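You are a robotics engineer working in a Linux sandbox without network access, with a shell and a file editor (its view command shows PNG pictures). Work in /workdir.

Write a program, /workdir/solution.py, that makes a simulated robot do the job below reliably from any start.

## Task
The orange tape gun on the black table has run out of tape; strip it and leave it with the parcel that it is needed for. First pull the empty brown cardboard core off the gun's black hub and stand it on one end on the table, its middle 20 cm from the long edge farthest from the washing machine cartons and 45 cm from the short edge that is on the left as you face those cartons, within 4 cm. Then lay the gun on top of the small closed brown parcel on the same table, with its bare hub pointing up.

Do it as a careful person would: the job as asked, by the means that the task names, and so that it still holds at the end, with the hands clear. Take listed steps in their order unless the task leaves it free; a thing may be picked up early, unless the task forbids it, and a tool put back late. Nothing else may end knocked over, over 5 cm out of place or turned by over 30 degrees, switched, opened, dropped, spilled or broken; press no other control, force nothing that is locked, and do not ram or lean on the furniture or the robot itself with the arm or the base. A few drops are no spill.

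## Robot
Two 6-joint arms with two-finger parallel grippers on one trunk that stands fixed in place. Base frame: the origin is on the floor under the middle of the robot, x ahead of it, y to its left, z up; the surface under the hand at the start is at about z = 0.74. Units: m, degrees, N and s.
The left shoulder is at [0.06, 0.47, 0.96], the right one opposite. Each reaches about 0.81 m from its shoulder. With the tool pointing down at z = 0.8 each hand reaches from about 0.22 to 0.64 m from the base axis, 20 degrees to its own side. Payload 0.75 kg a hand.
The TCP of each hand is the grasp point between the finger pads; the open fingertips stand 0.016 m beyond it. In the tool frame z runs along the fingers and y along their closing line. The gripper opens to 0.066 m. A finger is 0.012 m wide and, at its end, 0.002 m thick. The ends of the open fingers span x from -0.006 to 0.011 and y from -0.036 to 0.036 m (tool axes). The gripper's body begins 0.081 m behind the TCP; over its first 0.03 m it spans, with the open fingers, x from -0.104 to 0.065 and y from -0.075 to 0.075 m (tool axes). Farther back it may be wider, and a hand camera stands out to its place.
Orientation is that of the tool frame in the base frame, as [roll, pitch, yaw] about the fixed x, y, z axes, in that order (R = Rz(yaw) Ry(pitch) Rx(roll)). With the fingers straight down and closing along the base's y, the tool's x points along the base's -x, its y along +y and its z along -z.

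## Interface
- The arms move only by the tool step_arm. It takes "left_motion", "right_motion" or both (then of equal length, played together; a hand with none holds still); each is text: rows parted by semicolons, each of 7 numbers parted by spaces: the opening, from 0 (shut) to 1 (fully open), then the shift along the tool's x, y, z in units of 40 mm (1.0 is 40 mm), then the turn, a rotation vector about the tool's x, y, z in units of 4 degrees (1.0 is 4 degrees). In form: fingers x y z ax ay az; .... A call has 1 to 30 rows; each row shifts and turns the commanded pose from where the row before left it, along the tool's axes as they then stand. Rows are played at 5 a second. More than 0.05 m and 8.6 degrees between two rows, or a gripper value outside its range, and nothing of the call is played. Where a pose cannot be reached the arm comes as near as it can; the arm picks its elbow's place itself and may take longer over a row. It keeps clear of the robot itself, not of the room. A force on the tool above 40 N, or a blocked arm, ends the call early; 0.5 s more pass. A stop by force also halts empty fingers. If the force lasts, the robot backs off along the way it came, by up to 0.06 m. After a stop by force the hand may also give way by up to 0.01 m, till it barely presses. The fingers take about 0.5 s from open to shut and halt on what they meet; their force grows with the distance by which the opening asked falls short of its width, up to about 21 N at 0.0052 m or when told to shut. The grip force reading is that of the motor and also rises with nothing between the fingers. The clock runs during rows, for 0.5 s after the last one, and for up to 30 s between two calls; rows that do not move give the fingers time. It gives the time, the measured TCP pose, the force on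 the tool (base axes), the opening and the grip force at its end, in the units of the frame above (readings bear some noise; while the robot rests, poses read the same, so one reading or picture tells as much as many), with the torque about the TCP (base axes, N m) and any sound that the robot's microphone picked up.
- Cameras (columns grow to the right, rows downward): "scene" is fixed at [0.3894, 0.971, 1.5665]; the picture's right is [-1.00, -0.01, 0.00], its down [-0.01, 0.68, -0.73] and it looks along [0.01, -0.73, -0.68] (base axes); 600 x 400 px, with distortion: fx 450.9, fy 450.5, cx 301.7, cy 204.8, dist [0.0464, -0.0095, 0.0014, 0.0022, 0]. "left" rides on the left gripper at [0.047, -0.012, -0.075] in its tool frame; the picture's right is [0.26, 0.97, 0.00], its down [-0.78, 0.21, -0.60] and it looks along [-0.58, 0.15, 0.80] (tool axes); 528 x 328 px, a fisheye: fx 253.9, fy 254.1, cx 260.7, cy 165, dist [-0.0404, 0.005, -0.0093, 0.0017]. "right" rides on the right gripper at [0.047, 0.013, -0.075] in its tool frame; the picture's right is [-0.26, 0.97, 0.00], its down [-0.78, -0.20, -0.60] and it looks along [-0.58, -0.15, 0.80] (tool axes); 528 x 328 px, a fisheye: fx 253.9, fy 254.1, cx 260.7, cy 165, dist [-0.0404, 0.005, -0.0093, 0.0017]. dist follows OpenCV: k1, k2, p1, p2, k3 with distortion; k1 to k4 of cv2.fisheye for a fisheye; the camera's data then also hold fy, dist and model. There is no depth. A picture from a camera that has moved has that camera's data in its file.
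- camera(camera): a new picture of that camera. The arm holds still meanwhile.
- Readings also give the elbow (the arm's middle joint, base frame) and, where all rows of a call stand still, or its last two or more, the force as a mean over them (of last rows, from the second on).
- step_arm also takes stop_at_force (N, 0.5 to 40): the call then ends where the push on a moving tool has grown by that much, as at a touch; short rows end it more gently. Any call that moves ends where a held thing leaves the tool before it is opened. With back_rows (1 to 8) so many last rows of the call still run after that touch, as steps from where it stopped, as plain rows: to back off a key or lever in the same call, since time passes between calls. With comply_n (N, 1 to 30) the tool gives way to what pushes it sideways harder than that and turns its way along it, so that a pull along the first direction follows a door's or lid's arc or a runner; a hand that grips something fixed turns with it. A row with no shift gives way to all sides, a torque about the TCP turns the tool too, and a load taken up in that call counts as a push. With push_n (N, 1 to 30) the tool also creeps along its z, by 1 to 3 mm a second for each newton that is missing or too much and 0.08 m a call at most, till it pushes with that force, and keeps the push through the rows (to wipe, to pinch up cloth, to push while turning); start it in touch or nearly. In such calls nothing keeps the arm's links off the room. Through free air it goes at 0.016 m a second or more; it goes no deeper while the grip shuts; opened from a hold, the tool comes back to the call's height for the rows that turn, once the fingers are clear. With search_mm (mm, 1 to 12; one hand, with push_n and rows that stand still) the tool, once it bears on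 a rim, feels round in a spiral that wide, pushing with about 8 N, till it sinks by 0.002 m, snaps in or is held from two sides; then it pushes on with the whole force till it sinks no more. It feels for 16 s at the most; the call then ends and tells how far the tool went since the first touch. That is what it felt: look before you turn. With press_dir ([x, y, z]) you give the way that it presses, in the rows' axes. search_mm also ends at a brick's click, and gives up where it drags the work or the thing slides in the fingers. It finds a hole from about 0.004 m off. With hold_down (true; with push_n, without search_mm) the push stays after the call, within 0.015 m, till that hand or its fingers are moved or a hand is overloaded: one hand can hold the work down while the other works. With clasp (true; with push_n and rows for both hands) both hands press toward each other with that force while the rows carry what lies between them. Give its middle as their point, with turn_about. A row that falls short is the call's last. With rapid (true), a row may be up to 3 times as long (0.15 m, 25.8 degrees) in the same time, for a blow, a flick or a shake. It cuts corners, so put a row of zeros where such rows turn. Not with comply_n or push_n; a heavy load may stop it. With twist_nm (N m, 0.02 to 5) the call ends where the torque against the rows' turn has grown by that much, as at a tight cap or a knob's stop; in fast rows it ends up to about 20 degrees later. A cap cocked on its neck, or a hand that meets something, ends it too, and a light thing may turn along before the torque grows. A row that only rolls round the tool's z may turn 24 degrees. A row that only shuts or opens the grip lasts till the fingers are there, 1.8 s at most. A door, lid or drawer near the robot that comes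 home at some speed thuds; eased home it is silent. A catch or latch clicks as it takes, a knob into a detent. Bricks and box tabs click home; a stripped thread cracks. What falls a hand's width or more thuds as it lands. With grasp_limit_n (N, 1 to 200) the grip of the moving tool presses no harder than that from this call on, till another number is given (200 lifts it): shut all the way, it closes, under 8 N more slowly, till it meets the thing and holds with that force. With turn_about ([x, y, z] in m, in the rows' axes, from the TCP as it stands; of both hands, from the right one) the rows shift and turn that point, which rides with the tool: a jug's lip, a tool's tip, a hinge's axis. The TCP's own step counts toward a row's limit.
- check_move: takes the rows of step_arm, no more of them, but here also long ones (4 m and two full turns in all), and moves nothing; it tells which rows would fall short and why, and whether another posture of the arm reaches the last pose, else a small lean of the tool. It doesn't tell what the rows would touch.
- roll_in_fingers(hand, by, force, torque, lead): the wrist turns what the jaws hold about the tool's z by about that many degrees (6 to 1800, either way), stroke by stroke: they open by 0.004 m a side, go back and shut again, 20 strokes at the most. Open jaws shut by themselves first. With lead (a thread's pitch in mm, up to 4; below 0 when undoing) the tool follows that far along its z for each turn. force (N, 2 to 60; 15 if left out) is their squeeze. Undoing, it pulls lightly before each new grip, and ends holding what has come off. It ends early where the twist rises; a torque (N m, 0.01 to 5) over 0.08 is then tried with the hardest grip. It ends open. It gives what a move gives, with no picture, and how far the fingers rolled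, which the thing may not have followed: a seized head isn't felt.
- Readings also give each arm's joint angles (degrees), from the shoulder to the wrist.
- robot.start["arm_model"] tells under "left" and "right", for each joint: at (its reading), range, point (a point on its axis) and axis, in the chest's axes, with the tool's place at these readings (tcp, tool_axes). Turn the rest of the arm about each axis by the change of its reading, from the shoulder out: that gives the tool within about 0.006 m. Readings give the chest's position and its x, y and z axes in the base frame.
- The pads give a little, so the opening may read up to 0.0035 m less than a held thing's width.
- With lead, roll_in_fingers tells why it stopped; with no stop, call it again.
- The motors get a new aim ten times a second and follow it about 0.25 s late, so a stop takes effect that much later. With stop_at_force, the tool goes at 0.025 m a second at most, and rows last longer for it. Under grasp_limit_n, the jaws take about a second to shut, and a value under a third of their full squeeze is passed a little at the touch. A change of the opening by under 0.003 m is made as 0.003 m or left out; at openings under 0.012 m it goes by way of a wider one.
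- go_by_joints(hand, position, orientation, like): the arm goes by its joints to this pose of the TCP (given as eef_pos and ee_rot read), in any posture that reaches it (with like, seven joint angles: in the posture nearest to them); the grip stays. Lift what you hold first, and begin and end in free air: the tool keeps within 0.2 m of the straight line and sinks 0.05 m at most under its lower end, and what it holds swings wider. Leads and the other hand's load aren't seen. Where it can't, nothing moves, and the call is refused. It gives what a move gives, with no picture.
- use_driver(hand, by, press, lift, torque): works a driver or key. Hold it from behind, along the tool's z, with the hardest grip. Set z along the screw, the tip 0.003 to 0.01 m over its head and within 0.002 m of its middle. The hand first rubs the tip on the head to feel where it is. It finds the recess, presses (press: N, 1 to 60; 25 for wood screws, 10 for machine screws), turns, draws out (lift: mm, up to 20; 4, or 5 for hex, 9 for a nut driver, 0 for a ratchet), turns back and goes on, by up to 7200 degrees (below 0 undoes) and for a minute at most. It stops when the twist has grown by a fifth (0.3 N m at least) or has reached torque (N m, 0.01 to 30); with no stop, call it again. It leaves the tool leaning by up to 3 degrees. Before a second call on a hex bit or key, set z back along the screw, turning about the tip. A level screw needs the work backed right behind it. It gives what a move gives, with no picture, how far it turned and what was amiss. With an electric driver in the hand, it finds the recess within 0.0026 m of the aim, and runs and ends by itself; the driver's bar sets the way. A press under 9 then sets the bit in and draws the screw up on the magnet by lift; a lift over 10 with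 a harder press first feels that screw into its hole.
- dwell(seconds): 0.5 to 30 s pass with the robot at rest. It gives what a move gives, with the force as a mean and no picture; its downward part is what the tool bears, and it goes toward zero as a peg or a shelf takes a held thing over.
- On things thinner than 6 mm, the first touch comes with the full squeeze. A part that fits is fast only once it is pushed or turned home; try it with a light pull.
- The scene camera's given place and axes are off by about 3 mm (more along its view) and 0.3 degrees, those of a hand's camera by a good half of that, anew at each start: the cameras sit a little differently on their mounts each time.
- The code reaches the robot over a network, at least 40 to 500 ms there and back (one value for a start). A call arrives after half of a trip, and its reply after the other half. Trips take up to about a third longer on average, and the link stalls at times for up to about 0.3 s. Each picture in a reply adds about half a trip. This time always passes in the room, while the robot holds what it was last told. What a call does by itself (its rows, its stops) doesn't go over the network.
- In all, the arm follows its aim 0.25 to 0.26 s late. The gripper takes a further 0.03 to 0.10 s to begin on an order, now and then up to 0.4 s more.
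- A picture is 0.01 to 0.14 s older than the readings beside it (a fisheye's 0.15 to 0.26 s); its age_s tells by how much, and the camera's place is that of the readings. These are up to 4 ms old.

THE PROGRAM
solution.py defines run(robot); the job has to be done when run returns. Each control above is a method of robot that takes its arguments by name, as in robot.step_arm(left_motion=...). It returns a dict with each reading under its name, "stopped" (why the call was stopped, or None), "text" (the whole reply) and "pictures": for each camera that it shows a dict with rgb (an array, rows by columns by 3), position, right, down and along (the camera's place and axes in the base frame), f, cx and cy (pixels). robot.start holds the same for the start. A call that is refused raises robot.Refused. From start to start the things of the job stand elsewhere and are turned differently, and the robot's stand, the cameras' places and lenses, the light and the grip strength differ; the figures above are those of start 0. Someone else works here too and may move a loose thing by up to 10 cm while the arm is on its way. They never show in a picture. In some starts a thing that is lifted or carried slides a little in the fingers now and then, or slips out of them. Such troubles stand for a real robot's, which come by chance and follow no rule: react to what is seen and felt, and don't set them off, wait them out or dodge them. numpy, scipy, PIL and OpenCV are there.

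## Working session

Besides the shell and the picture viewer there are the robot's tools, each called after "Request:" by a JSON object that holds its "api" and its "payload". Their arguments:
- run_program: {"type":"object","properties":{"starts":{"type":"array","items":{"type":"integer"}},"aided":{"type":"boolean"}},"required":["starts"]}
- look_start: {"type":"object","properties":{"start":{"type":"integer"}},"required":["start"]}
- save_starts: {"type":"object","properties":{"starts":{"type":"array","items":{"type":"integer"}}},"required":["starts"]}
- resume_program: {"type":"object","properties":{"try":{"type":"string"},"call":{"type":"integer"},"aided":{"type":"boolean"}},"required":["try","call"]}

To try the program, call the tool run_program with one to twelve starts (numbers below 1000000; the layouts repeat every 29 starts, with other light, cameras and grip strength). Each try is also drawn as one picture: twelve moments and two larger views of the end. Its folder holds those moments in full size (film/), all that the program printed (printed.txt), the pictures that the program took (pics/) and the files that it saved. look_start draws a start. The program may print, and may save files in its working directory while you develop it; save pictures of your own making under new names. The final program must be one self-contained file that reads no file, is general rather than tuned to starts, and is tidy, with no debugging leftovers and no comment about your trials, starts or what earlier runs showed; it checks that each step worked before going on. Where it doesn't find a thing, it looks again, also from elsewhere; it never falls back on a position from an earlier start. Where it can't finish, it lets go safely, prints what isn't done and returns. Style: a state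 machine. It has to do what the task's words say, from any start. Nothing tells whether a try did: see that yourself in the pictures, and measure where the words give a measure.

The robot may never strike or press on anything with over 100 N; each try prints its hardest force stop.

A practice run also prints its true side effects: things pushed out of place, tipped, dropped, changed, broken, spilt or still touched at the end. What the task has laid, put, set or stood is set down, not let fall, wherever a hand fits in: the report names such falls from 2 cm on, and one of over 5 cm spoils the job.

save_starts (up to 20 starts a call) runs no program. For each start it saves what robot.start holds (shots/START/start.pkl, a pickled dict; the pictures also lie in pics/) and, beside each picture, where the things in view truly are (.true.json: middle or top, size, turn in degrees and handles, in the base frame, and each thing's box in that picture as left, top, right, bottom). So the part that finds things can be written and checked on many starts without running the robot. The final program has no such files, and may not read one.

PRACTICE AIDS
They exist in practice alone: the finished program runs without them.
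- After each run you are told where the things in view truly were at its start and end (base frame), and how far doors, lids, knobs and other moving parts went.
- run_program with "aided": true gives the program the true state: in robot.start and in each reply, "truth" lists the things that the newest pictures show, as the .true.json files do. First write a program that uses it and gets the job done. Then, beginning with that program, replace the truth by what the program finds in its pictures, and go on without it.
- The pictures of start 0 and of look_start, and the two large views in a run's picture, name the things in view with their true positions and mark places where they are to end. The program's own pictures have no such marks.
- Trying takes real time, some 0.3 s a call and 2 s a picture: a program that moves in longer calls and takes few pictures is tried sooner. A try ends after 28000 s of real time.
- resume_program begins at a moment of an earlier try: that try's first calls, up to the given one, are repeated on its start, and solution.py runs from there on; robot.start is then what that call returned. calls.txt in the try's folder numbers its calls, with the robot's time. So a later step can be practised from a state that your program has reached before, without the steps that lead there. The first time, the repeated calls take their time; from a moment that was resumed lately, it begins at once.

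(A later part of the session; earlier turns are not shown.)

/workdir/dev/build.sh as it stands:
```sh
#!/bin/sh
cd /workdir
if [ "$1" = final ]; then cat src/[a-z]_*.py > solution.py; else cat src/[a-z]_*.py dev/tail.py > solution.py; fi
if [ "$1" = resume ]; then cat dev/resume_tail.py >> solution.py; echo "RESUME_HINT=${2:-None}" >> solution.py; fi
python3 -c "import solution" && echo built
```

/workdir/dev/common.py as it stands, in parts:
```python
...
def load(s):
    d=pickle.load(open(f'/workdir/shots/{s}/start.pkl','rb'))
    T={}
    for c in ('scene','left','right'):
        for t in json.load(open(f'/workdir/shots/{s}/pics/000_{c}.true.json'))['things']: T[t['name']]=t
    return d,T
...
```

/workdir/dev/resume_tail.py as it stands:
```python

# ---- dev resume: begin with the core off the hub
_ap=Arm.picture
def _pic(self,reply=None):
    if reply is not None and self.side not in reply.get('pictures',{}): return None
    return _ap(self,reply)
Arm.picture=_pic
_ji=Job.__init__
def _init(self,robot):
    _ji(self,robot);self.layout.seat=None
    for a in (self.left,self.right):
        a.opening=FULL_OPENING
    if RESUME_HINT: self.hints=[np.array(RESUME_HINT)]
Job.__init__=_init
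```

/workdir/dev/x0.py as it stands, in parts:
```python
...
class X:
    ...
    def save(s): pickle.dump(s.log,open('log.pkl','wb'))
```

```bash
cd /workdir && python3 - <<'E'
import numpy as np
d={233:((.397,-.127),(.298,.147)),234:((.397,-.127),(.298,.151)),236:((.447,-.077),(.343,.201)),237:((.447,-.077),(.347,.192)),239:((.447,-.177),(.347,.09)),241:((.447,-.127),(.353,.149)),242:((.447,-.077),(.344,.195)),244:((.447,-.177),(.34,.101)),246:((.447,-.077),(.351,.194)),247:((.397,-.127),(.293,.14)),249:((.447,-.077),(.347,.201)),251:((.497,-.227),(.399,.044)),253:((.397,-.227),(.298,.042)),254:((.397,-.227),(.299,.041)),256:((.497,-.077),(.404,.2)),257:((.397,-.127),(.298,.154)),259:((.397,-.227),(.302,.051))}
print({s:round(1e3*np.linalg.norm(np.add(c0,(.108-.205,.127+.15))-c1)) for s,(c0,c1) in d.items()})
E
sed -n 48,100p runs/038_start242/calls.txt | awk '{printf "%s:%s:%s  ",$1,$2,substr($4,1,3)}'; echo; ls runs/038_start242/pics/*.png | xargs -n1 basename | tr '\n' ' '; ls runs/038_start242/film; cat src/d_arm.py | sed -n 1,330p
```

```text
{233: 4, 234: 2, 236: 7, 237: 9, 239: 10, 241: 3, 242: 8, 244: 10, 246: 6, 247: 12, 249: 3, 251: 6, 253: 8, 254: 9, 256: 4, 257: 4, 259: 2}
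48:112.1:ste  49:113.2:ste  50:114.2:ste  51:114.2:cam  52:115.8:ste  53:117.0:ste  54:118.2:ste  55:119.4:ste  56:120.5:ste  57:121.7:ste  58:122.9:ste  59:124.0:ste  60:125.0:ste  61:126.7:ste  62:132.0:ste  63:137.1:ste  64:139.6:ste  65:139.7:cam  66:140.6:cam  67:142.3:ste  68:143.3:ste  69:144.2:ste  70:145.2:ste  71:146.2:ste  72:147.2:ste  73:148.1:ste  74:149.1:ste  75:150.0:ste  76:151.0:ste  77:152.2:ste  78:155.1:ste  79:155.1:cam  80:155.9:cam  81:157.6:ste  82:158.6:ste  83:159.5:ste  84:160.5:ste  85:161.4:ste  86:162.4:ste  87:163.4:ste  88:164.3:ste  89:165.3:ste  90:166.3:ste  91:168.3:ste  92:170.2:ste  93:176.2:ste  94:176.3:cam  95:186.2:ste  96:186.2:cam  97:188.9:cam  98:191.0:ste  99:191.0:cam  100:192.9:ste  
000_left.png 000_right.png 000_scene.png 004_scene.png 007_right.png 008_scene.png 010_right.png 030_scene.png 034_left.png 035_scene.png 038_right.png 040_right.png 045_left.png 050_left.png 063_left.png 081_scene.png 082_left.png 097_scene.png 098_left.png 114_scene.png 117_left.png 118_scene.png 120_left.png 135_scene.png 145_left.png 149_scene.png 150_scene.png 00_0s.png
01_31s.png
02_55s.png
03_75s.png
04_92s.png
05_118s.png
06_140s.png
07_155s.png
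08_176s.png
09_202s.png
10_242s.png
11_250s.png
# ---------------------------------------------------------------- the arms

UPPER_ARM, FOREARM, HAND, ELBOW_BEND = 0.3059, 0.300, 0.1998, 11.31
FULL_OPENING = 0.066
FINGERTIP = np.array([0.0045, 0.0, 0.016])
# The joint angles to keep within. They leave out the stretched elbow and the straight wrist.
JOINT_RANGE = np.array([[-150, -90, 33, -130, 8, -160], [150, 67, 170, 130, 121, 160]])
JOINT_MARGIN = np.array([8, 4, 9, 12, 6, 15])
# A joint comes to rest short of its command by its lag, counted from a sagging middle.
REST_MIDDLE = np.array([0.0, 1.16, 0.42, 0.0, 0.0, 0.0])
LAG = np.array([0.18, 1.06, 0.50, 0.22, 0.27, 0.23])
# In a row, the elbow turns by this at most, and a laden shoulder lifts by this; more would stop the arm.
ELBOW_PACE, LADEN_PACE = 2.5, 0.7
# Where the left hand looks over the table; at the first of them it is out of the way.
LOOKOUTS = [(0.22, 0.22), (0.24, 0.02), (0.34, 0.10), (0.44, 0.28), (0.30, 0.42)]

# Balls (x, y, z, radius) that fill the hand; for a finger, y counts outward from its pad.
FINGER_BALLS = np.array([(4, 3, 9, 6), (2, 8, -5, 11), (11, 13, -25, 14), (-11, 13, -25, 14),
                         (0, 20, -52, 22)]) * MM
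BODY_BALLS = np.array([(0, -48, -85, 28), (0, 0, -85, 30), (0, 48, -85, 28), (48, 0, -88, 22),
                       (-45, 0, -112, 20), (-80, 0, -108, 30), (0, 0, -130, 35), (0, 0, -165, 35),
                       (0, 0, -200, 38)]) * MM


def hand_balls(tool, opening):
    finger = FINGER_BALLS + [0, opening / 2, 0, 0]
    return tool.carry(np.vstack([finger, finger * [1, -1, 1, 1], BODY_BALLS]))


def fingertips_at(point, down, closing):
    """The tool pose that has the fingertips at point, with the given z and y axes."""
    axes = np.column_stack([np.cross(closing, down), closing, down])
    return Pose(point - axes @ FINGERTIP, axes)


def link_axes(heading, pitch):
    """A turn about z, then one about the turned y."""
    (ch, sh), (cp, sp) = ((math.cos(a), math.sin(a)) for a in map(math.radians, (heading, pitch)))
    return np.array([[ch * cp, -sh, ch * sp], [sh * cp, ch, sh * sp], [-sp, 0, cp]])


def joint_strain(joints):
    """Near 0 for an easy posture, and 1 or more for one that is out of reach."""
    slack = np.minimum(joints - JOINT_RANGE[0], JOINT_RANGE[1] - joints)
    return np.exp(-slack / JOINT_MARGIN).sum()


def stretch(joints):
    """Near 0 for a bent elbow, and 1 or more for one so straight that a load's friction stops the arm."""
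    return math.exp((50 - joints[2]) / 8)


def binds(joints, step):
    """Whether the friction of shoulder and elbow adds up to nearly the force that stops a move."""
    return step[1] * step[2] < 0 and joints[2] < (70 if step[2] > 0 else 50)


class Setback(Exception):
    """A step has not gone as planned."""


class Arm:
    """One arm: its kinematics, and moves that make up for the play in its joints."""

    def __init__(self, robot, side, readings):
        self.robot, self.side, self.readings = robot, side, readings
        outward = 1 if side == "left" else -1
        self.shoulder = np.array([0.06, 0.47 * outward, 0.96])
        self.lookouts = [Pose([x, y * outward, 1.02], np.diag([-1, 1, -1])) for x, y in LOOKOUTS]
        self.parked = self.lookouts[0]
        self.lean = np.eye(3)  # turns the tool's axes as read into its axes as seen
        self.heading = np.zeros(6)  # the way that each joint has last moved
        self.opening = FULL_OPENING
        self.mount_votes = -np.sum((MOUNT_ERRORS / 0.025) ** 2, axis=1)
        self.picture(robot.start)

    @property
    def tool(self):
        axes = Rotation.from_euler("xyz", self.readings[self.side + "_ee_rot"], degrees=True)
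        return Pose(self.readings[self.side + "_eef_pos"], self.lean @ axes.as_matrix())

    @property
    def width(self):
        return self.readings[self.side + "_width"]

    @property
    def laden(self):
        """Whether the fingers are shut on more than the core's thin wall."""
        return self.opening == 0 and self.width > 0.008

    def picture(self, reply=None):
        """A picture of the hand's camera, whose place is set right by where it shows the fingers."""
        picture = Picture((reply or self.robot.camera(camera=self.side))["pictures"][self.side])
        tool = self.tool
        picture.camera = picture.camera.turned(self.lean, tool.p)
        if self.width > 0.9 * FULL_OPENING:
            self.mount_votes += picture.finger_contrast(tool, self.width)
        picture.camera = picture.camera.shifted(-tool.R @ MOUNT_ERRORS[self.mount_votes.argmax()])
        picture.mask_fingers(tool, self.width)
        return picture

    def joints(self, tool):
        """The joint angles for a tool pose, with the elbow up and the wrist bent down."""
        axes = self.lean.T @ tool.R
        x, y, z = tool.p - HAND * axes[:, 2] - self.shoulder
        span = math.hypot(x, y, z)
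        heading, slope = angle_of(y, x), angle_of(math.hypot(x, y), z)
        upper, lower = (math.degrees(math.acos(min((a * a + span * span - b * b) / (2 * a * span), 1)))
                        for a, b in ((UPPER_ARM, FOREARM), (FOREARM, UPPER_ARM)))
        wrist = link_axes(heading, slope + lower).T @ axes
        return np.array([heading, slope - upper - ELBOW_BEND, upper + lower + ELBOW_BEND,
                         angle_of(wrist[1, 2], wrist[0, 2]),
                         angle_of(math.hypot(wrist[0, 2], wrist[1, 2]), wrist[2, 2]),
                         angle_of(wrist[2, 1], -wrist[2, 0])])

    def links(self, joints):
        """The elbow, the wrist and the tool's pose at the given joint angles."""
        forearm = link_axes(joints[0], joints[1] + joints[2])
        elbow = self.shoulder + UPPER_ARM * link_axes(joints[0], joints[1] + ELBOW_BEND)[:, 2]
        wrist = elbow + FOREARM * forearm[:, 2]
        axes = forearm @ link_axes(joints[3], joints[4]) @ link_axes(joints[5], 0)
        return elbow, wrist, Pose(wrist + HAND * axes[:, 2], self.lean @ axes)

    def strain(self, tool):
        return joint_strain(self.joints(tool))

    def balls(self, joints=None):
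        """Balls that fill the hand and the forearm."""
        elbow, wrist, tool = self.links(self.joints(self.tool) if joints is None else joints)
        forearm = np.c_[np.linspace(elbow, wrist, 6)[:-1], np.full(5, 0.04)]
        return np.vstack([hand_balls(tool, self.width), forearm])

    def play(self, rows, **options):
        for first in range(0, len(rows), 30):
            text = ";".join(" ".join(f"{value:.4f}" for value in [self.opening / FULL_OPENING, *row])
                            for row in rows[first:first + 30])
            self.readings.update(self.robot.step_arm(**{self.side + "_motion": text}, **options))
            if self.readings["stopped"]:
                self.heading = np.sign(REST_MIDDLE)
                raise Setback(self.readings["stopped"])

    def stairs(self, path):
        """Where shoulder and elbow would bind, has both lift the hand and then both lower it."""
        eased = [self.joints(self.tool)]
        for joints in path:
            if binds(joints, joints - eased[-1]):
                lifted = np.r_[joints[0], np.minimum(eased[-1], joints)[1:3] - 0.15, joints[3:]]
                _, wrist, tool = self.links(joints)
                eased += [self.joints(tool.shifted(self.links(lifted)[1] - wrist))] * 2 + [joints]
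            eased.append(joints)
        return eased[1:]

    def follow(self, path):
        """Moves through joint angles, leading each joint by what it lags in its direction."""
        anchor = self.joints(self.tool)
        aim = anchor - REST_MIDDLE + self.heading * LAG
        command, rows = self.links(aim)[2], []
        for joints in path:
            step = np.where(np.abs(joints - anchor) > 0.08, joints - anchor, 0)
            anchor = anchor + step
            self.heading = np.where(step, np.sign(step), self.heading)
            if binds(joints, self.heading) and step[1:3].any():
                self.heading[1:3] = np.sign(step[1:3])
            last, aim = aim, joints - REST_MIDDLE + self.heading * LAG
            start, end = command, self.links(aim)[2]
            count = 1 + int(max(start.distance(end) / 0.045, start.angle(end) / 8, abs(step[2]) / ELBOW_PACE,
                                (last[1] - aim[1]) / LADEN_PACE * self.laden))
            for share in np.arange(1, count + 1) / count:
                target = start.toward(end, share)
                axes = self.lean.T @ command.R
                rows.append(np.r_[(target.p - command.p) @ axes / 0.04,
                                  turn_vector(command.R.T @ target.R) / 4])
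                command = target
        self.play(rows)

    def line(self, *targets, pace=0.02):
        """Joint angles that take the tool on straight lines through the targets, pace at a time."""
        path, start = [], self.tool
        for end in targets:
            count = max(2, int(max(start.distance(end) / pace, start.angle(end) / 5)) + 1)
            path += [self.joints(start.toward(end, share)) for share in np.arange(1, count + 1) / count]
            start = end
        return path

    def arc(self, *targets):
        """Joint angles that take the tool through the targets with all joints turning evenly."""
        path, tool = [], self.tool
        for target in targets:
            start, end = self.joints(tool), self.joints(target)
            count = int(max(tool.distance(target) / 0.03, np.abs(end - start).max() / 7)) + 1
            path += list(np.linspace(start, end, count + 1)[1:])
            tool = target
        return path

    def move(self, *targets, pace=0.02):
        self.follow(self.stairs(self.line(*targets, pace=pace)))

    def settle(self, target, within=0.002):
        """Moves through free air to the target and makes up for what is left."""
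        for _ in range(3):
            self.move(target, pace=0.012)
            if self.tool.distance(target) < within:
                return

    def lower(self, target, up=UP):
        """Comes down to the target, or to what is in the way, without pressing hard."""
        self.move(target, pace=0.005)
        for _ in range(3):
            height = (self.tool.p - target.p) @ up
            step = min(height, 0.004)
            if step < 0.001:
                return
            self.move(target.shifted((height - step) * up))
            if height - (self.tool.p - target.p) @ up < 0.3 * step:
                return

    def sink(self):
        """Goes straight down till something bears what the hand holds."""
        for _ in range(30):
            height = self.tool.p[2]
            self.move(self.tool.raised(-0.008))
            if height - self.tool.p[2] < 0.003:
                return

    def put_down(self, target):
        """Lowers what the hand holds to just over where it should touch, and on till it does."""
        self.lower(target.raised(0.005))
        if self.tool.p[2] < target.p[2] + 0.008:
            self.sink()

    def set_opening(self, opening):
        self.opening = opening
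        self.play([np.zeros(6)] * 2)

    def press_down(self, force):
        """Presses straight down, and keeps the push till this hand moves again."""
        down = (-UP @ self.tool.R).tolist()
        self.play([np.zeros(6)] * 15, push_n=force, press_dir=down, hold_down=True)
```

View /workdir/runs/038_start242/film.png

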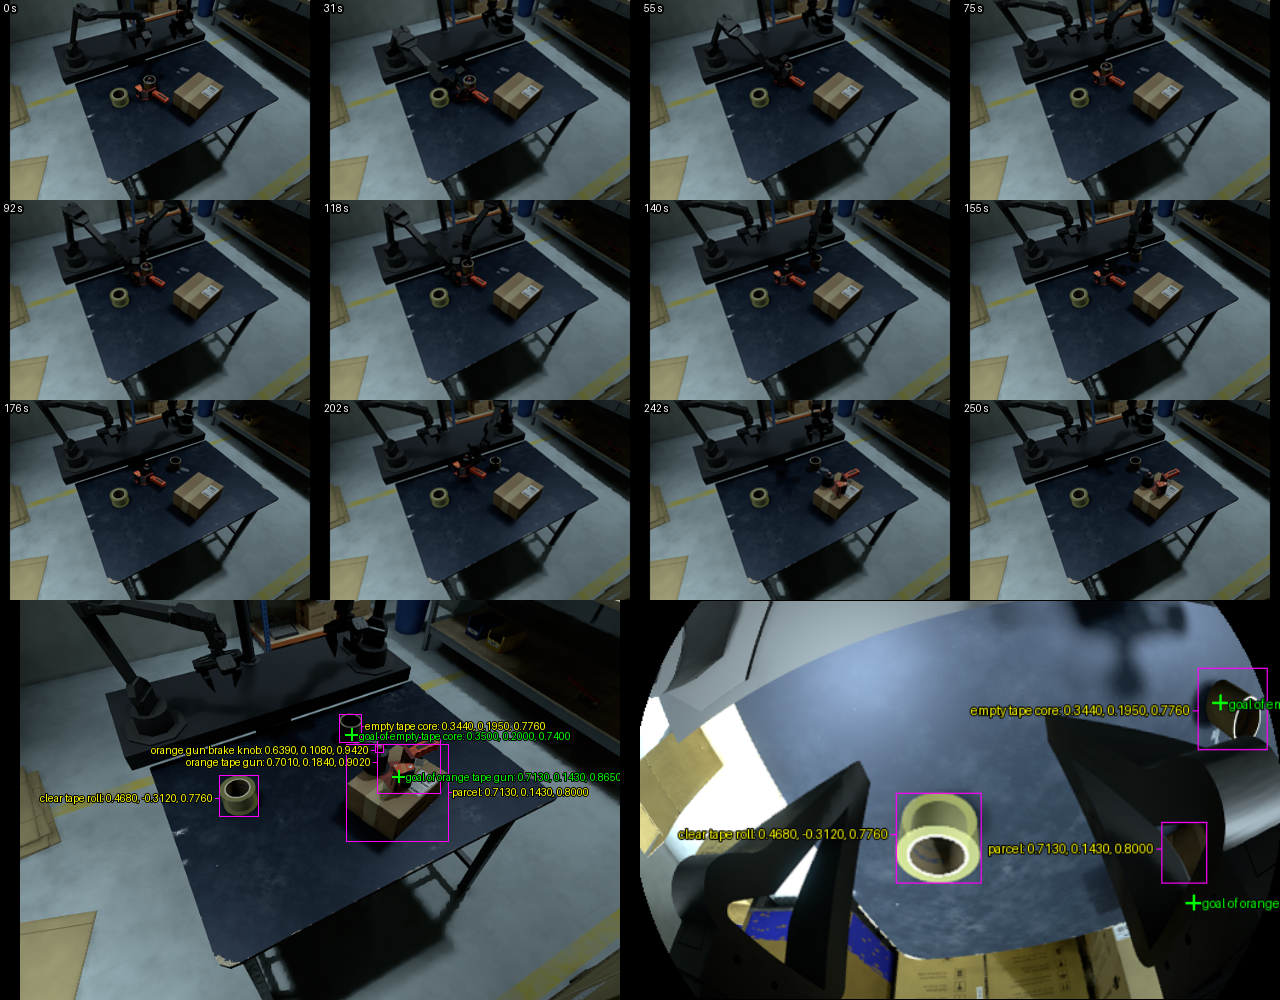

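```bash
cd /workdir && cp -r src dev/src_037 && cp solution.py dev/solution_037.py && dev/build.sh && cat dev/steps.py | head -50
```

```text
built
import sys,pickle,glob,numpy as np
np.set_printoptions(precision=1,suppress=True,linewidth=170)
S=pickle.load(open(glob.glob('runs/'+sys.argv[1].replace('/','_start'))[0]+'/steps.pkl','rb'))
for s in S:
    if s['st'] in sys.argv[2].split('+'):
        r=s['r'];h=s['side'];q=np.array(r[h+'_joint angles'])
        print(s['st'],h,'t%.0f'%r['time'],'rows',s['k'][h+'_motion'].count(';')+1,(r['stopped'] or '')[11:18],'p',np.array(r[h+'_eef_pos'])*1000,'F',np.array(r[h+'_contact_force']))
        if s['path'] is not None and len(sys.argv)>3: print('     ',' '.join('(%.1f %.1f %.1f)'%tuple(j[:3]) for j in s['path'][:8]))
```

Request:
{"api": "run_program", "payload": {"starts": [242], "aided": true}}

```text
start 242: the program ran to its end; ended at 212 s after 102 calls; force stops 0; side effects: none; picture: runs/040_start242/film.png
truly, at the start (base frame, m): empty tape core middle [0.447, -0.077, 0.783], turned 60.0 degrees; packing table top [0.555, 0.05, 0.74], turned -90.0 degrees; orange tape gun middle [0.537, -0.116, 0.782], turned -90.0 degrees; parcel middle [0.713, 0.143, 0.8], turned 107.0 degrees; orange gun brake knob middle [0.447, -0.078, 0.823], turned to 0.0 degrees (shut 0.0, open 180.0); orange gun hub middle [0.447, -0.079, 0.777], turned to -0.0 degrees (shut 0.0, open 360.0); orange gun wiper middle [0.446, -0.196, 0.782], turned to 0.0 degrees (shut -20.0, open 50.0); orange gun roller middle [0.511, -0.176, 0.782], turned to -0.0 degrees (shut 0.0, open 360.0); orange gun tape guide middle [0.538, -0.158, 0.786], turned to -0.2 degrees (shut 0.0, open 38.0); clear tape roll middle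 [0.468, -0.312, 0.776], turned -165.0 degrees
truly, at the end (base frame, m): empty tape core middle [0.346, 0.2, 0.776], turned 119.0 degrees; packing table top [0.555, 0.05, 0.74], turned -90.0 degrees; orange tape gun middle [0.702, 0.181, 0.902], turned -17.0 degrees; parcel middle [0.713, 0.143, 0.8], turned 107.0 degrees; clear tape roll middle [0.468, -0.312, 0.776], turned -165.0 degrees; orange gun hub spring middle [0.615, 0.133, 0.898], slid to -0.0 (shut 0.0, open 0.004); orange gun brake knob middle [0.639, 0.107, 0.942], turned to 0.0 degrees (shut 0.0, open 180.0)
truly, parts that move: orange gun brake knob turns from 0 (shut) to 180 (open) degrees: 0 at the start, 0 to 0 on the way, 0 at the end; orange gun hub turns from 0 (shut) to 360 (open) degrees: -0 at the start, -0 to 2 on the way, 0.3 at the end; orange gun wiper turns from -20 (shut) to 50 (open) degrees: 0 at the start, 0 to 0 on the way, -0 at the end; orange gun roller turns from 0 (shut) to 360 (open) degrees: -0 at the start, -0.1 to -0 on the way, -0.1 at the end; orange gun tape guide turns from 0 (shut) to 38 (open) degrees: -0.2 at the start, -0.2 to -0.2 on the way, -0.2 at the end; orange gun hub spring slides from 0 (shut) to 4 (open) mm: 1.6 at the start, -0 to 1.6 on the way, -0 at the end
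Done: the core stands on its place and the gun lies on the parcel.
```

```bash
cd /workdir && cat > solution.py <<'E'
def run(robot):
    s = robot.start
    print({k: s[k] for k in ("time", "left_eef_pos", "left_ee_rot", "left_contact_force", "left_width", "left_joint angles", "stopped") if k in s})
E
python3 - <<'E'
from PIL import Image
a=[Image.open(f'/workdir/runs/038_start242/pics/{n}_left.png').convert('RGB') for n in ('063','082','098')]
s=Image.new('RGB',(528*3,328))
for i,x in enumerate(a): s.paste(x,(528*i,0))
s.save('/workdir/dev/v242.png')
E
```

```text
(no output)
```

Request:
{"api": "resume_program", "payload": {"try": "038_start242", "call": 70}}

```text
start 242: the program ran to its end; ended at 145 s after 0 calls; force stops 0; side effects: spent core is still touched; picture: runs/041_start242/film.png
truly, at the start (base frame, m): empty tape core middle [0.447, -0.077, 0.783], turned 60.0 degrees; packing table top [0.555, 0.05, 0.74], turned -90.0 degrees; orange tape gun middle [0.537, -0.116, 0.782], turned -90.0 degrees; parcel middle [0.713, 0.143, 0.8], turned 107.0 degrees; orange gun brake knob middle [0.447, -0.078, 0.823], turned to 0.0 degrees (shut 0.0, open 180.0); orange gun hub middle [0.447, -0.079, 0.777], turned to -0.0 degrees (shut 0.0, open 360.0); orange gun wiper middle [0.446, -0.196, 0.782], turned to 0.0 degrees (shut -20.0, open 50.0); orange gun roller middle [0.511, -0.176, 0.782], turned to -0.0 degrees (shut 0.0, open 360.0); orange gun tape guide middle [0.538, -0.158, 0.786], turned to -0.2 degrees (shut 0.0, open 38.0); clear tape roll middle [0.468, -0.312, 0.776], turned -165.0 degrees
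truly, at the end (base frame, m): empty tape core middle [0.346, 0.195, 0.776], turned 116.0 degrees; packing table top [0.555, 0.05, 0.74], turned -90.0 degrees; orange tape gun middle [0.399, -0.065, 0.782], turned -88.0 degrees; parcel middle [0.713, 0.143, 0.8], turned 107.0 degrees; orange gun hub spring middle [0.326, 0.0, 0.778], slid to -0.0 (shut 0.0, open 0.004); orange gun brake knob middle [0.308, -0.031, 0.823], turned to 0.0 degrees (shut 0.0, open 180.0); orange gun hub middle [0.308, -0.032, 0.777], turned to -2.5 degrees (shut 0.0, open 360.0); orange gun wiper middle [0.312, -0.149, 0.782], turned to -0.0 degrees (shut -20.0, open 50.0); orange gun roller middle [0.376, -0.127, 0.782], turned to -0.1 degrees (shut 0.0, open 360.0); orange gun tape guide middle [0.402, -0.107, 0.786], turned to -0.2 degrees (shut 0.0, open 38.0); clear tape roll middle [0.468, -0.312, 0.776], turned -165.0 degrees
truly, parts that move: orange gun brake knob turns from 0 (shut) to 180 (open) degrees: 0 at the start, 0 to 0 on the way, 0 at the end; orange gun hub turns from 0 (shut) to 360 (open) degrees: -0 at the start, -3.1 to -0 on the way, -2.5 at the end; orange gun wiper turns from -20 (shut) to 50 (open) degrees: 0 at the start, 0 to 0 on the way, -0 at the end; orange gun roller turns from 0 (shut) to 360 (open) degrees: -0 at the start, -0.1 to -0 on the way, -0.1 at the end; orange gun tape guide turns from 0 (shut) to 38 (open) degrees: -0.2 at the start, -0.2 to -0.2 on the way, -0.2 at the end; orange gun hub spring slides from 0 (shut) to 4 (open) mm: -0 at the start, -0 to -0 on the way, -0 at the end
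{'time': 145.2, 'left_eef_pos': [0.3067, 0.1803, 0.8058], 'left_ee_rot': [178.7, 2.4, 104.5], 'left_contact_force': [0.1, -1.5, 19.3], 'left_width': 0.004, 'left_joint angles': [49.6, 20.6, 0.0, 115.1, -0.2, 41.6, -25.7], 'stopped': None}
```

Request:
{"api": "resume_program", "payload": {"try": "038_start242", "call": 73}}

```text
start 242: the program ran to its end; ended at 148 s after 0 calls; force stops 0; side effects: spent core is still touched; picture: runs/042_start242/film.png
truly, at the start (base frame, m): empty tape core middle [0.447, -0.077, 0.783], turned 60.0 degrees; packing table top [0.555, 0.05, 0.74], turned -90.0 degrees; orange tape gun middle [0.537, -0.116, 0.782], turned -90.0 degrees; parcel middle [0.713, 0.143, 0.8], turned 107.0 degrees; orange gun brake knob middle [0.447, -0.078, 0.823], turned to 0.0 degrees (shut 0.0, open 180.0); orange gun hub middle [0.447, -0.079, 0.777], turned to -0.0 degrees (shut 0.0, open 360.0); orange gun wiper middle [0.446, -0.196, 0.782], turned to 0.0 degrees (shut -20.0, open 50.0); orange gun roller middle [0.511, -0.176, 0.782], turned to -0.0 degrees (shut 0.0, open 360.0); orange gun tape guide middle [0.538, -0.158, 0.786], turned to -0.2 degrees (shut 0.0, open 38.0); clear tape roll middle [0.468, -0.312, 0.776], turned -165.0 degrees
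truly, at the end (base frame, m): empty tape core middle [0.347, 0.194, 0.777], turned 114.0 degrees; packing table top [0.555, 0.05, 0.74], turned -90.0 degrees; orange tape gun middle [0.399, -0.065, 0.782], turned -88.0 degrees; parcel middle [0.713, 0.143, 0.8], turned 107.0 degrees; orange gun hub spring middle [0.326, 0.0, 0.778], slid to -0.0 (shut 0.0, open 0.004); orange gun hub middle [0.308, -0.032, 0.777], turned to -2.5 degrees (shut 0.0, open 360.0); orange gun brake knob middle [0.308, -0.031, 0.823], turned to 0.0 degrees (shut 0.0, open 180.0); orange gun wiper middle [0.312, -0.149, 0.782], turned to -0.0 degrees (shut -20.0, open 50.0); orange gun tape guide middle [0.402, -0.107, 0.786], turned to -0.2 degrees (shut 0.0, open 38.0); orange gun roller middle [0.376, -0.127, 0.782], turned to -0.1 degrees (shut 0.0, open 360.0); clear tape roll middle [0.468, -0.312, 0.776], turned -165.0 degrees
truly, parts that move: orange gun brake knob turns from 0 (shut) to 180 (open) degrees: 0 at the start, 0 to 0 on the way, 0 at the end; orange gun hub turns from 0 (shut) to 360 (open) degrees: -0 at the start, -2.5 to -0 on the way, -2.5 at the end; orange gun wiper turns from -20 (shut) to 50 (open) degrees: 0 at the start, 0 to 0 on the way, -0 at the end; orange gun roller turns from 0 (shut) to 360 (open) degrees: -0 at the start, -0.1 to -0 on the way, -0.1 at the end; orange gun tape guide turns from 0 (shut) to 38 (open) degrees: -0.2 at the start, -0.2 to -0.2 on the way, -0.2 at the end; orange gun hub spring slides from 0 (shut) to 4 (open) mm: -0 at the start, -0 to -0 on the way, -0 at the end
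{'time': 148.1, 'left_eef_pos': [0.3078, 0.1789, 0.7823], 'left_ee_rot': [178.6, 2.7, 104.7], 'left_contact_force': [-0.6, -2.0, 19.2], 'left_width': 0.004, 'left_joint angles': [49.6, 24.1, 0.0, 115.4, -0.2, 37.5, -25.6], 'stopped': None}
```

Request:
{"api": "resume_program", "payload": {"try": "038_start242", "call": 76}}

```text
start 242: the program ran to its end; ended at 151 s after 0 calls; force stops 0; side effects: spent core is still touched; picture: runs/043_start242/film.png
truly, at the start (base frame, m): empty tape core middle [0.447, -0.077, 0.783], turned 60.0 degrees; packing table top [0.555, 0.05, 0.74], turned -90.0 degrees; orange tape gun middle [0.537, -0.116, 0.782], turned -90.0 degrees; parcel middle [0.713, 0.143, 0.8], turned 107.0 degrees; orange gun brake knob middle [0.447, -0.078, 0.823], turned to 0.0 degrees (shut 0.0, open 180.0); orange gun hub middle [0.447, -0.079, 0.777], turned to -0.0 degrees (shut 0.0, open 360.0); orange gun wiper middle [0.446, -0.196, 0.782], turned to 0.0 degrees (shut -20.0, open 50.0); orange gun roller middle [0.511, -0.176, 0.782], turned to -0.0 degrees (shut 0.0, open 360.0); orange gun tape guide middle [0.538, -0.158, 0.786], turned to -0.2 degrees (shut 0.0, open 38.0); clear tape roll middle [0.468, -0.312, 0.776], turned -165.0 degrees
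truly, at the end (base frame, m): empty tape core middle [0.345, 0.192, 0.779], turned 112.0 degrees; packing table top [0.555, 0.05, 0.74], turned -90.0 degrees; orange tape gun middle [0.399, -0.065, 0.782], turned -88.0 degrees; parcel middle [0.713, 0.143, 0.8], turned 107.0 degrees; orange gun hub spring middle [0.326, 0.0, 0.778], slid to -0.0 (shut 0.0, open 0.004); orange gun hub middle [0.308, -0.032, 0.777], turned to -2.5 degrees (shut 0.0, open 360.0); orange gun brake knob middle [0.308, -0.031, 0.823], turned to 0.0 degrees (shut 0.0, open 180.0); orange gun wiper middle [0.312, -0.149, 0.782], turned to -0.0 degrees (shut -20.0, open 50.0); orange gun tape guide middle [0.402, -0.107, 0.786], turned to -0.2 degrees (shut 0.0, open 38.0); orange gun roller middle [0.376, -0.127, 0.782], turned to -0.1 degrees (shut 0.0, open 360.0); clear tape roll middle [0.468, -0.312, 0.776], turned -165.0 degrees
truly, parts that move: orange gun brake knob turns from 0 (shut) to 180 (open) degrees: 0 at the start, 0 to 0 on the way, 0 at the end; orange gun hub turns from 0 (shut) to 360 (open) degrees: -0 at the start, -2.5 to -0 on the way, -2.5 at the end; orange gun wiper turns from -20 (shut) to 50 (open) degrees: 0 at the start, 0 to 0 on the way, -0 at the end; orange gun roller turns from 0 (shut) to 360 (open) degrees: -0 at the start, -0.1 to -0 on the way, -0.1 at the end; orange gun tape guide turns from 0 (shut) to 38 (open) degrees: -0.2 at the start, -0.2 to -0.2 on the way, -0.2 at the end; orange gun hub spring slides from 0 (shut) to 4 (open) mm: -0 at the start, -0 to -0 on the way, -0 at the end
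{'time': 151.0, 'left_eef_pos': [0.3083, 0.1775, 0.7593], 'left_ee_rot': [178.4, 3.1, 104.6], 'left_contact_force': [1.7, -4.2, 18.8], 'left_width': 0.004, 'left_joint angles': [49.7, 27.5, 0.0, 115.6, -0.3, 33.4, -25.5], 'stopped': None}
```

View /workdir/dev/v242.png

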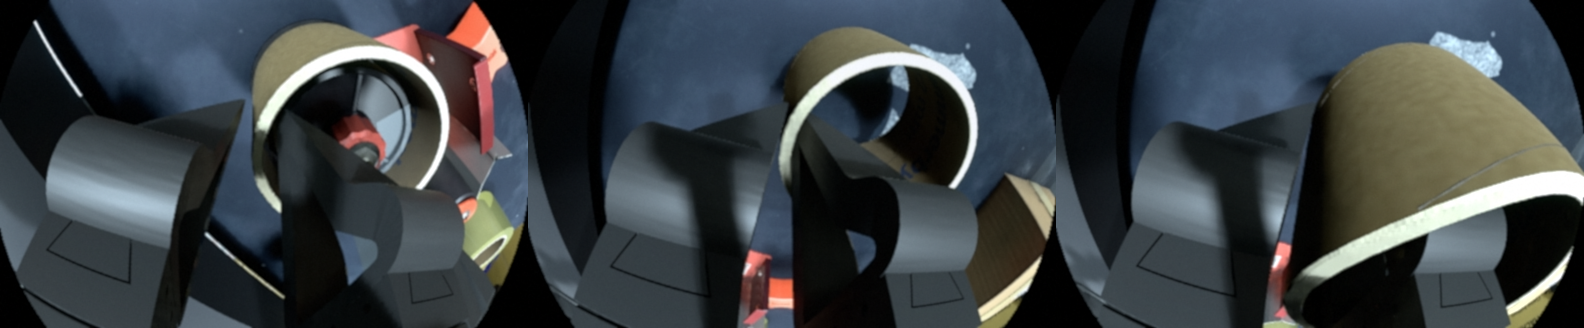

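```bash
cd /workdir && cat dev/tail.py | head -70; grep -n "sink\|put_down" src/*.py
```

```text
# ---- dev logging
import pickle as _pk, time as _tm
np.set_printoptions(precision=1,suppress=True,linewidth=170)
_LOG=[];_STEPS=[];_PATH=[None];_OUT=[];_J=[None];_N=[0]
def _p(*a): _OUT.append(' '.join(str(x) for x in a))
class _Proxy:
    def __init__(s,r): s._r=r;s.start=r.start;s.Refused=r.Refused;s.rd=dict(r.start)
    def __getattr__(s,k): return getattr(s._r,k)
    def step_arm(s,**k):
        _N[0]+=1
        side='left' if 'left_motion' in k else 'right';q0=np.array(s.rd[side+'_joint angles'])
        r=s._r.step_arm(**k);s.rd.update(r)
        _STEPS.append(dict(st=_ST[0],side=side,k=k,q0=q0,r={a:b for a,b in r.items() if a not in('pictures','text','truth')},path=_PATH[0]));_PATH[0]=None
        if r['stopped']: _p('   STOP',r['time'],r['stopped'][:150])
        if 'sound' in r and r['sound']: _p('   SOUND',r['time'],r['sound'])
        return r
    def camera(s,camera):
        _N[0]+=1
        c=s._r.camera(camera=camera);j=_J[0]
        e=dict(c);e['state']={k:v for k,v in s.rd.items() if k not in('pictures','text','arm_model','truth')};e['cam']=camera
        e['lean']={a.side:a.lean.copy() for a in(j.left,j.right)};e['shift']=j.scene_shift.copy()
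        e['layout']={n:(getattr(j.layout,n).p,getattr(j.layout,n).R) for n in('table','parcel','roll','gun','core') if getattr(j.layout,n)}
        e['held']=j.load and (j.load.pose.p,j.load.pose.R);e['st']=_ST[0];e['seat']=j.layout.seat
        e['mount']={a.side:MOUNT_ERRORS[a.mount_votes.argmax()] for a in(j.left,j.right)}
        _LOG.append(e)
        T={t['name']:t for t in c.get('truth',[])}
        _p('  pic',len(_LOG)-1,camera,'t%.0f'%s.rd['time'],*[(n.split()[-1],T[n]['centre'],T[n].get('yaw'),T[n].get('tilt')) for n in('empty tape core','orange tape gun','parcel') if n in T])
        return c
_ST=[''];_SEQ=[]
def _wrap_state(n):
    f=getattr(Job,n)
    def g(self):
        _J[0]=self;_ST[0]=n;t=_tm.process_time();_p('==',n,'t%.0f'%self.left.readings['time'],'call',_N[0],'shift',self.scene_shift*1000);_SEQ.append(n)
        try: return f(self)
        except (Setback,self.robot.Refused) as e: _p('   SETBACK',e);_SEQ[-1]+='!';raise
        finally: _p('   cpu %.1f'%(_tm.process_time()-t)) if _tm.process_time()-t>4 else None
    setattr(Job,n,g)
_src=[n for n in Job.__dict__]
for _n in _src[_src.index('survey'):]:
    if callable(Job.__dict__[_n]) and not _n.startswith('_') and Job.__dict__[_n].__code__.co_argcount==1: _wrap_state(_n)
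def _wrap_pic(n):
    f=getattr(Picture,n)
    def g(self,*a,**k):
        _E[0]+=1
        try: s=f(self,*a,**k)
        finally: _E[0]-=1
        if _E[0]==0: _p('     ',n,s.shape.name+('*' if s.shape.rest.tilt>1 else ''),s.pose.p*1000,'yaw %.0f tilt %.1f m%.2f s%.2f c%.2f'%(s.pose.yaw,s.level.tilt,s.match,s.seen,s.colour),'ok' if s.good else 'BAD')
        return s
    setattr(Picture,n,g)
_E=[0]
for _n in('locate','track','relocate','locate_tube'): _wrap_pic(_n)
def _wrap_arm(n):
    f=getattr(Arm,n)
    def g(self,*a,**k):
        f(self,*a,**k)
        if n in('lower','settle'): _p('    ',n,self.side,(self.tool.p-a[0].p)*1000,'F',np.array(self.readings[self.side+'_contact_force']),'q',self.joints(self.tool).round())
        else: _p('    ',n,self.side,a,'w',self.width,self.tool.p*1000,'F',np.array(self.readings[self.side+'_contact_force']))
    setattr(Arm,n,g)
for _n in('lower','sink','set_opening','press_down'): _wrap_arm(_n)
_fo=Arm.follow
def _follow(self,path):
    _PATH[0]=np.array([self.joints(self.tool)]+list(path));_fo(self,path)
Arm.follow=_follow
_cs=Job.core_slid
def _core_slid(self):
    old=self.load.pose;f=best_of
    def b(x):
        r=f(x);p=self.load.arm.tool.inverse()*r.pose;_p('      inhand m%.2f s%.2f'%(r.match,r.seen),(p.p-old.p)*1000,turn_vector(least_turn(old.R[:,2],p.R[:,2])));return r
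src/d_arm.py:217:    def sink(self):
src/d_arm.py:225:    def put_down(self, target):
src/d_arm.py:229:            self.sink()
src/f_job.py:423:        arm.put_down(layout.gun * grip)
src/f_job.py:507:        arm.put_down(tool)
src/f_job.py:534:        arm.put_down(tool)
src/f_job.py:574:        steps = [self.load.arm.sink] if self.load and self.load.held else []
```

```bash
cd /workdir && python3 - <<'E'
import glob,re
# number of step_arm calls in a row before the survey picture that follows standing the core / laying the gun
for r in sorted(glob.glob('runs/03[789]_start*')):
    L=[l.split() for l in open(r+'/calls.txt') if l[0].isdigit()]
    s=''.join('s' if l[3]=='step_arm' else 'c' for l in L)
    print(r[-3:],[len(x) for x in re.findall('s+',s)])
E
```

```text
203 [2, 1, 1, 12, 1, 1, 1, 4, 3, 12, 13, 7, 1, 1, 12, 7, 1, 1, 2, 1, 1]
206 [2, 1, 1, 12, 1, 1, 1, 3, 2, 12, 14, 7, 1, 1, 11, 7, 1]
209 [3, 1, 1, 11, 1, 1, 1, 3, 2, 11, 14, 7, 1, 1, 13, 9, 2]
211 [2, 1, 1, 12, 1, 1, 1, 6, 1, 8, 13, 6, 1, 1, 9, 1, 1, 12, 8, 1]
214 [2, 1, 1, 11, 2, 1, 1, 3, 1, 14, 14, 6, 1, 1, 8, 9, 1]
216 [2, 2, 1, 11, 1, 1, 10, 1, 1, 1, 3, 1, 10, 12, 6, 1, 1, 13, 8, 2]
219 [2, 1, 3, 12, 1, 1, 1, 3, 2, 12, 1, 3, 1, 1, 4, 2, 11, 13, 6, 1, 1, 8, 9, 2]
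221 [2, 1, 1, 11, 1, 1, 1, 3, 2, 8, 12, 7, 1, 1, 13, 7, 2]
223 [2, 1, 1, 15, 1, 1, 1, 3, 3, 8, 12, 6, 1, 1, 12, 7, 2]
226 [2, 1, 1, 1, 13, 1, 1, 1, 3, 1, 11, 12, 6, 1, 1, 12, 8, 2]
229 [2, 2, 1, 10, 2, 1, 2, 5, 1, 9, 13, 7, 1, 1, 13, 9, 2]
231 [2, 1, 1, 10, 1, 1, 1, 3, 1, 7, 13, 6, 1, 1, 11, 8, 1]
233 [2, 1, 1, 11, 1, 1, 1, 3, 2, 8, 13, 7, 1, 1, 11, 9, 2]
234 [2, 1, 1, 14, 1, 1, 1, 5, 1, 13, 1, 2, 1, 2, 4, 2, 17, 6, 1, 1, 15, 9, 2]
236 [2, 1, 1, 10, 1, 1, 1, 3, 2, 11, 13, 7, 1, 1, 11, 8, 1]
237 [2, 1, 1, 10, 1, 1, 1, 5, 2, 10, 13, 6, 1, 1, 9, 8, 2]
239 [2, 1, 1, 10, 1, 1, 1, 3, 3, 15, 1, 3, 1, 1, 5, 1, 16, 7, 1, 1, 14, 8, 2]
241 [2, 1, 1, 12, 1, 1, 1, 4, 2, 10, 12, 6, 1, 1, 11, 8, 1]
242 [2, 1, 1, 15, 2, 1, 1, 3, 3, 10, 13, 12, 13, 1, 1, 12, 8, 2]
244 [2, 1, 1, 11, 1, 1, 1, 3, 1, 10, 13, 6, 1, 1, 12, 7, 2]
246 [2, 1, 1, 10, 1, 1, 1, 3, 1, 8, 12, 6, 1, 1, 13, 7, 2]
247 [2, 1, 1, 10, 1, 1, 1, 3, 2, 10, 12, 7, 1, 1, 8, 8, 1]
249 [2, 1, 1, 14, 1, 1, 1, 5, 1, 9, 13, 7, 1, 1, 12, 9, 2]
251 [2, 1, 1, 13, 1, 1, 1, 3, 3, 11, 13, 7, 1, 1, 12, 8, 2]
253 [2, 1, 1, 12, 1, 1, 1, 5, 1, 12, 15, 7, 1, 1, 8, 8, 1]
254 [2, 1, 2, 11, 1, 1, 1, 3, 2, 9, 12, 7, 1, 1, 7, 7, 2]
256 [2, 2, 1, 10, 1, 1, 1, 4, 1, 11, 14, 6, 1, 1, 14, 8, 2]
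257 [2, 1, 1, 10, 1, 1, 1, 3, 2, 9, 14, 6, 1, 1, 14, 8, 2]
259 [2, 1, 1, 11, 1, 1, 1, 4, 2, 11, 15, 6, 1, 1, 8, 9, 1]
```

```bash
cd /workdir && python3 - <<'E'
import glob,re,pickle,numpy as np,collections
out=collections.defaultdict(list)
for r in sorted(glob.glob('runs/03[2456]_start*')+glob.glob('runs/040_*')):
    try: T=open(r+'/trace.txt').read().split('\n');S=pickle.load(open(r+'/steps.pkl','rb'))
    except Exception as e: continue
    st=None
    for i,l in enumerate(T):
        if l.startswith('=='): st=l.split()[1]
        if l.strip().startswith('sink') and T[i-1].strip().startswith('lower'):
            num=lambda s:[float(x) for x in s.split()]
            off=num(re.findall(r'\[(.*?)\]',T[i-1])[0])[2]
            F0=num(re.findall(r'\[(.*?)\]',T[i-1])[1])
            b=re.findall(r'\[(.*?)\]',l);z=num(b[0])[2];F1=num(b[1])
            ss=[s for s in S if s['st']==st]
            zs=[(s['r'][s['side']+'_eef_pos'][2]*1000,s['r'][s['side']+'_contact_force']) for s in ss]
            k=[j for j,(a,f) in enumerate(zs) if np.allclose(f,F0,atol=.06)][-1]
            k1=[j for j,(a,f) in enumerate(zs) if np.allclose(f,F1,atol=.06)][-1]
            target=zs[k][0]-off-5
            out[st].append((r[5:8]+'/'+r[14:],round(target-z,1),' '.join('%.0f/%.0f'%(a-target,f[2]) for a,f in zs[k-1:k1+1])))
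for st,v in out.items():
    print(st,len(v),'depth under target',np.percentile([x[1] for x in v],[0,10,50,90,100]))
    for x in (v if st=='stand_core' else sorted(v,key=lambda x:-x[1])[:5]): print('   ',*x)
E
```

```text
shift_gun 29 depth under target [-5.4  -3.02 -0.4   0.76  4.6 ]
    036/106 4.6 0/-13 4/-12 1/1 -4/4 -5/12
    032/18 1.5 3/-12 5/-11 0/2 -1/10
    036/109 1.0 6/-1 5/-1 -0/5 -1/12
    034/68 0.7 0/-14 6/-13 3/3 -1/7 -1/12
    032/21 0.6 5/-3 -0/-10 -1/5
stand_core 31 depth under target [-7.  -4.  -0.6  1.9  2.9]
    032/11 -0.4 11/6 6/6 0/12 0/20
    032/18 -0.2 11/5 4/4 1/8 0/21
    032/2 -7.0 7/12 7/11 7/36
    032/21 1.9 10/5 4/5 -2/10 -2/21
    032/24 2.9 12/6 4/4 -2/10 -3/21
    032/27 2.1 14/6 5/6 -1/8 -2/22
    034/59 -3.0 12/6 5/5 3/20
    034/61 -3.2 12/6 5/6 3/26
    034/62 1.4 11/6 6/5 0/16 -1/26
    034/63 -0.1 10/6 6/6 1/14 0/31
    034/65 0.2 9/4 6/5 -0/13 -0/24
    034/66 -0.3 6/6 4/6 0/13 0/25
    034/67 -2.7 12/3 5/6 3/16
    034/68 -0.8 10/5 5/5 2/16 1/25
    034/70 -2.5 11/5 4/4 3/14
    034/73 -4.0 10/5 4/8 4/26
    034/74 -2.0 11/6 3/5 2/19
    034/75 -1.2 11/6 4/4 1/19
    035/67 -1.9 11/5 5/6 2/17 2/27
    035/74 2.2 6/2 3/-5 -2/10 -2/24
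    036/100 0.1 7/2 3/4 0/14 -0/22
    036/101 -0.1 11/6 6/6 1/16 0/26
    036/106 0.5 11/6 4/4 -0/11 -1/19
    036/107 -5.5 12/5 6/4 5/17
    036/109 -4.3 10/4 6/6 4/18
    036/110 -3.2 11/6 4/5 3/17
    036/113 0.8 12/5 6/5 0/10 -1/22
    036/93 -1.4 7/3 3/-4 1/11
    036/98 -0.6 12/5 3/5 1/13
    036/98 0.2 15/6 4/4 -0/10 -0/19
    040/242 -1.7 11/6 4/5 2/20
lay_gun 28 depth under target [-5.6  -4.42 -1.05  4.78  6.1 ]
    032/24 6.1 34/-8 5/2 -4/1 -6/5
    034/75 5.7 34/-7 6/2 -3/3 -6/6
    034/62 5.2 36/-9 3/3 -4/3 -5/11
    036/93 4.6 7/2 3/-2 -3/2 -5/6
    034/74 3.7 30/3 6/1 -2/2 -4/8
```

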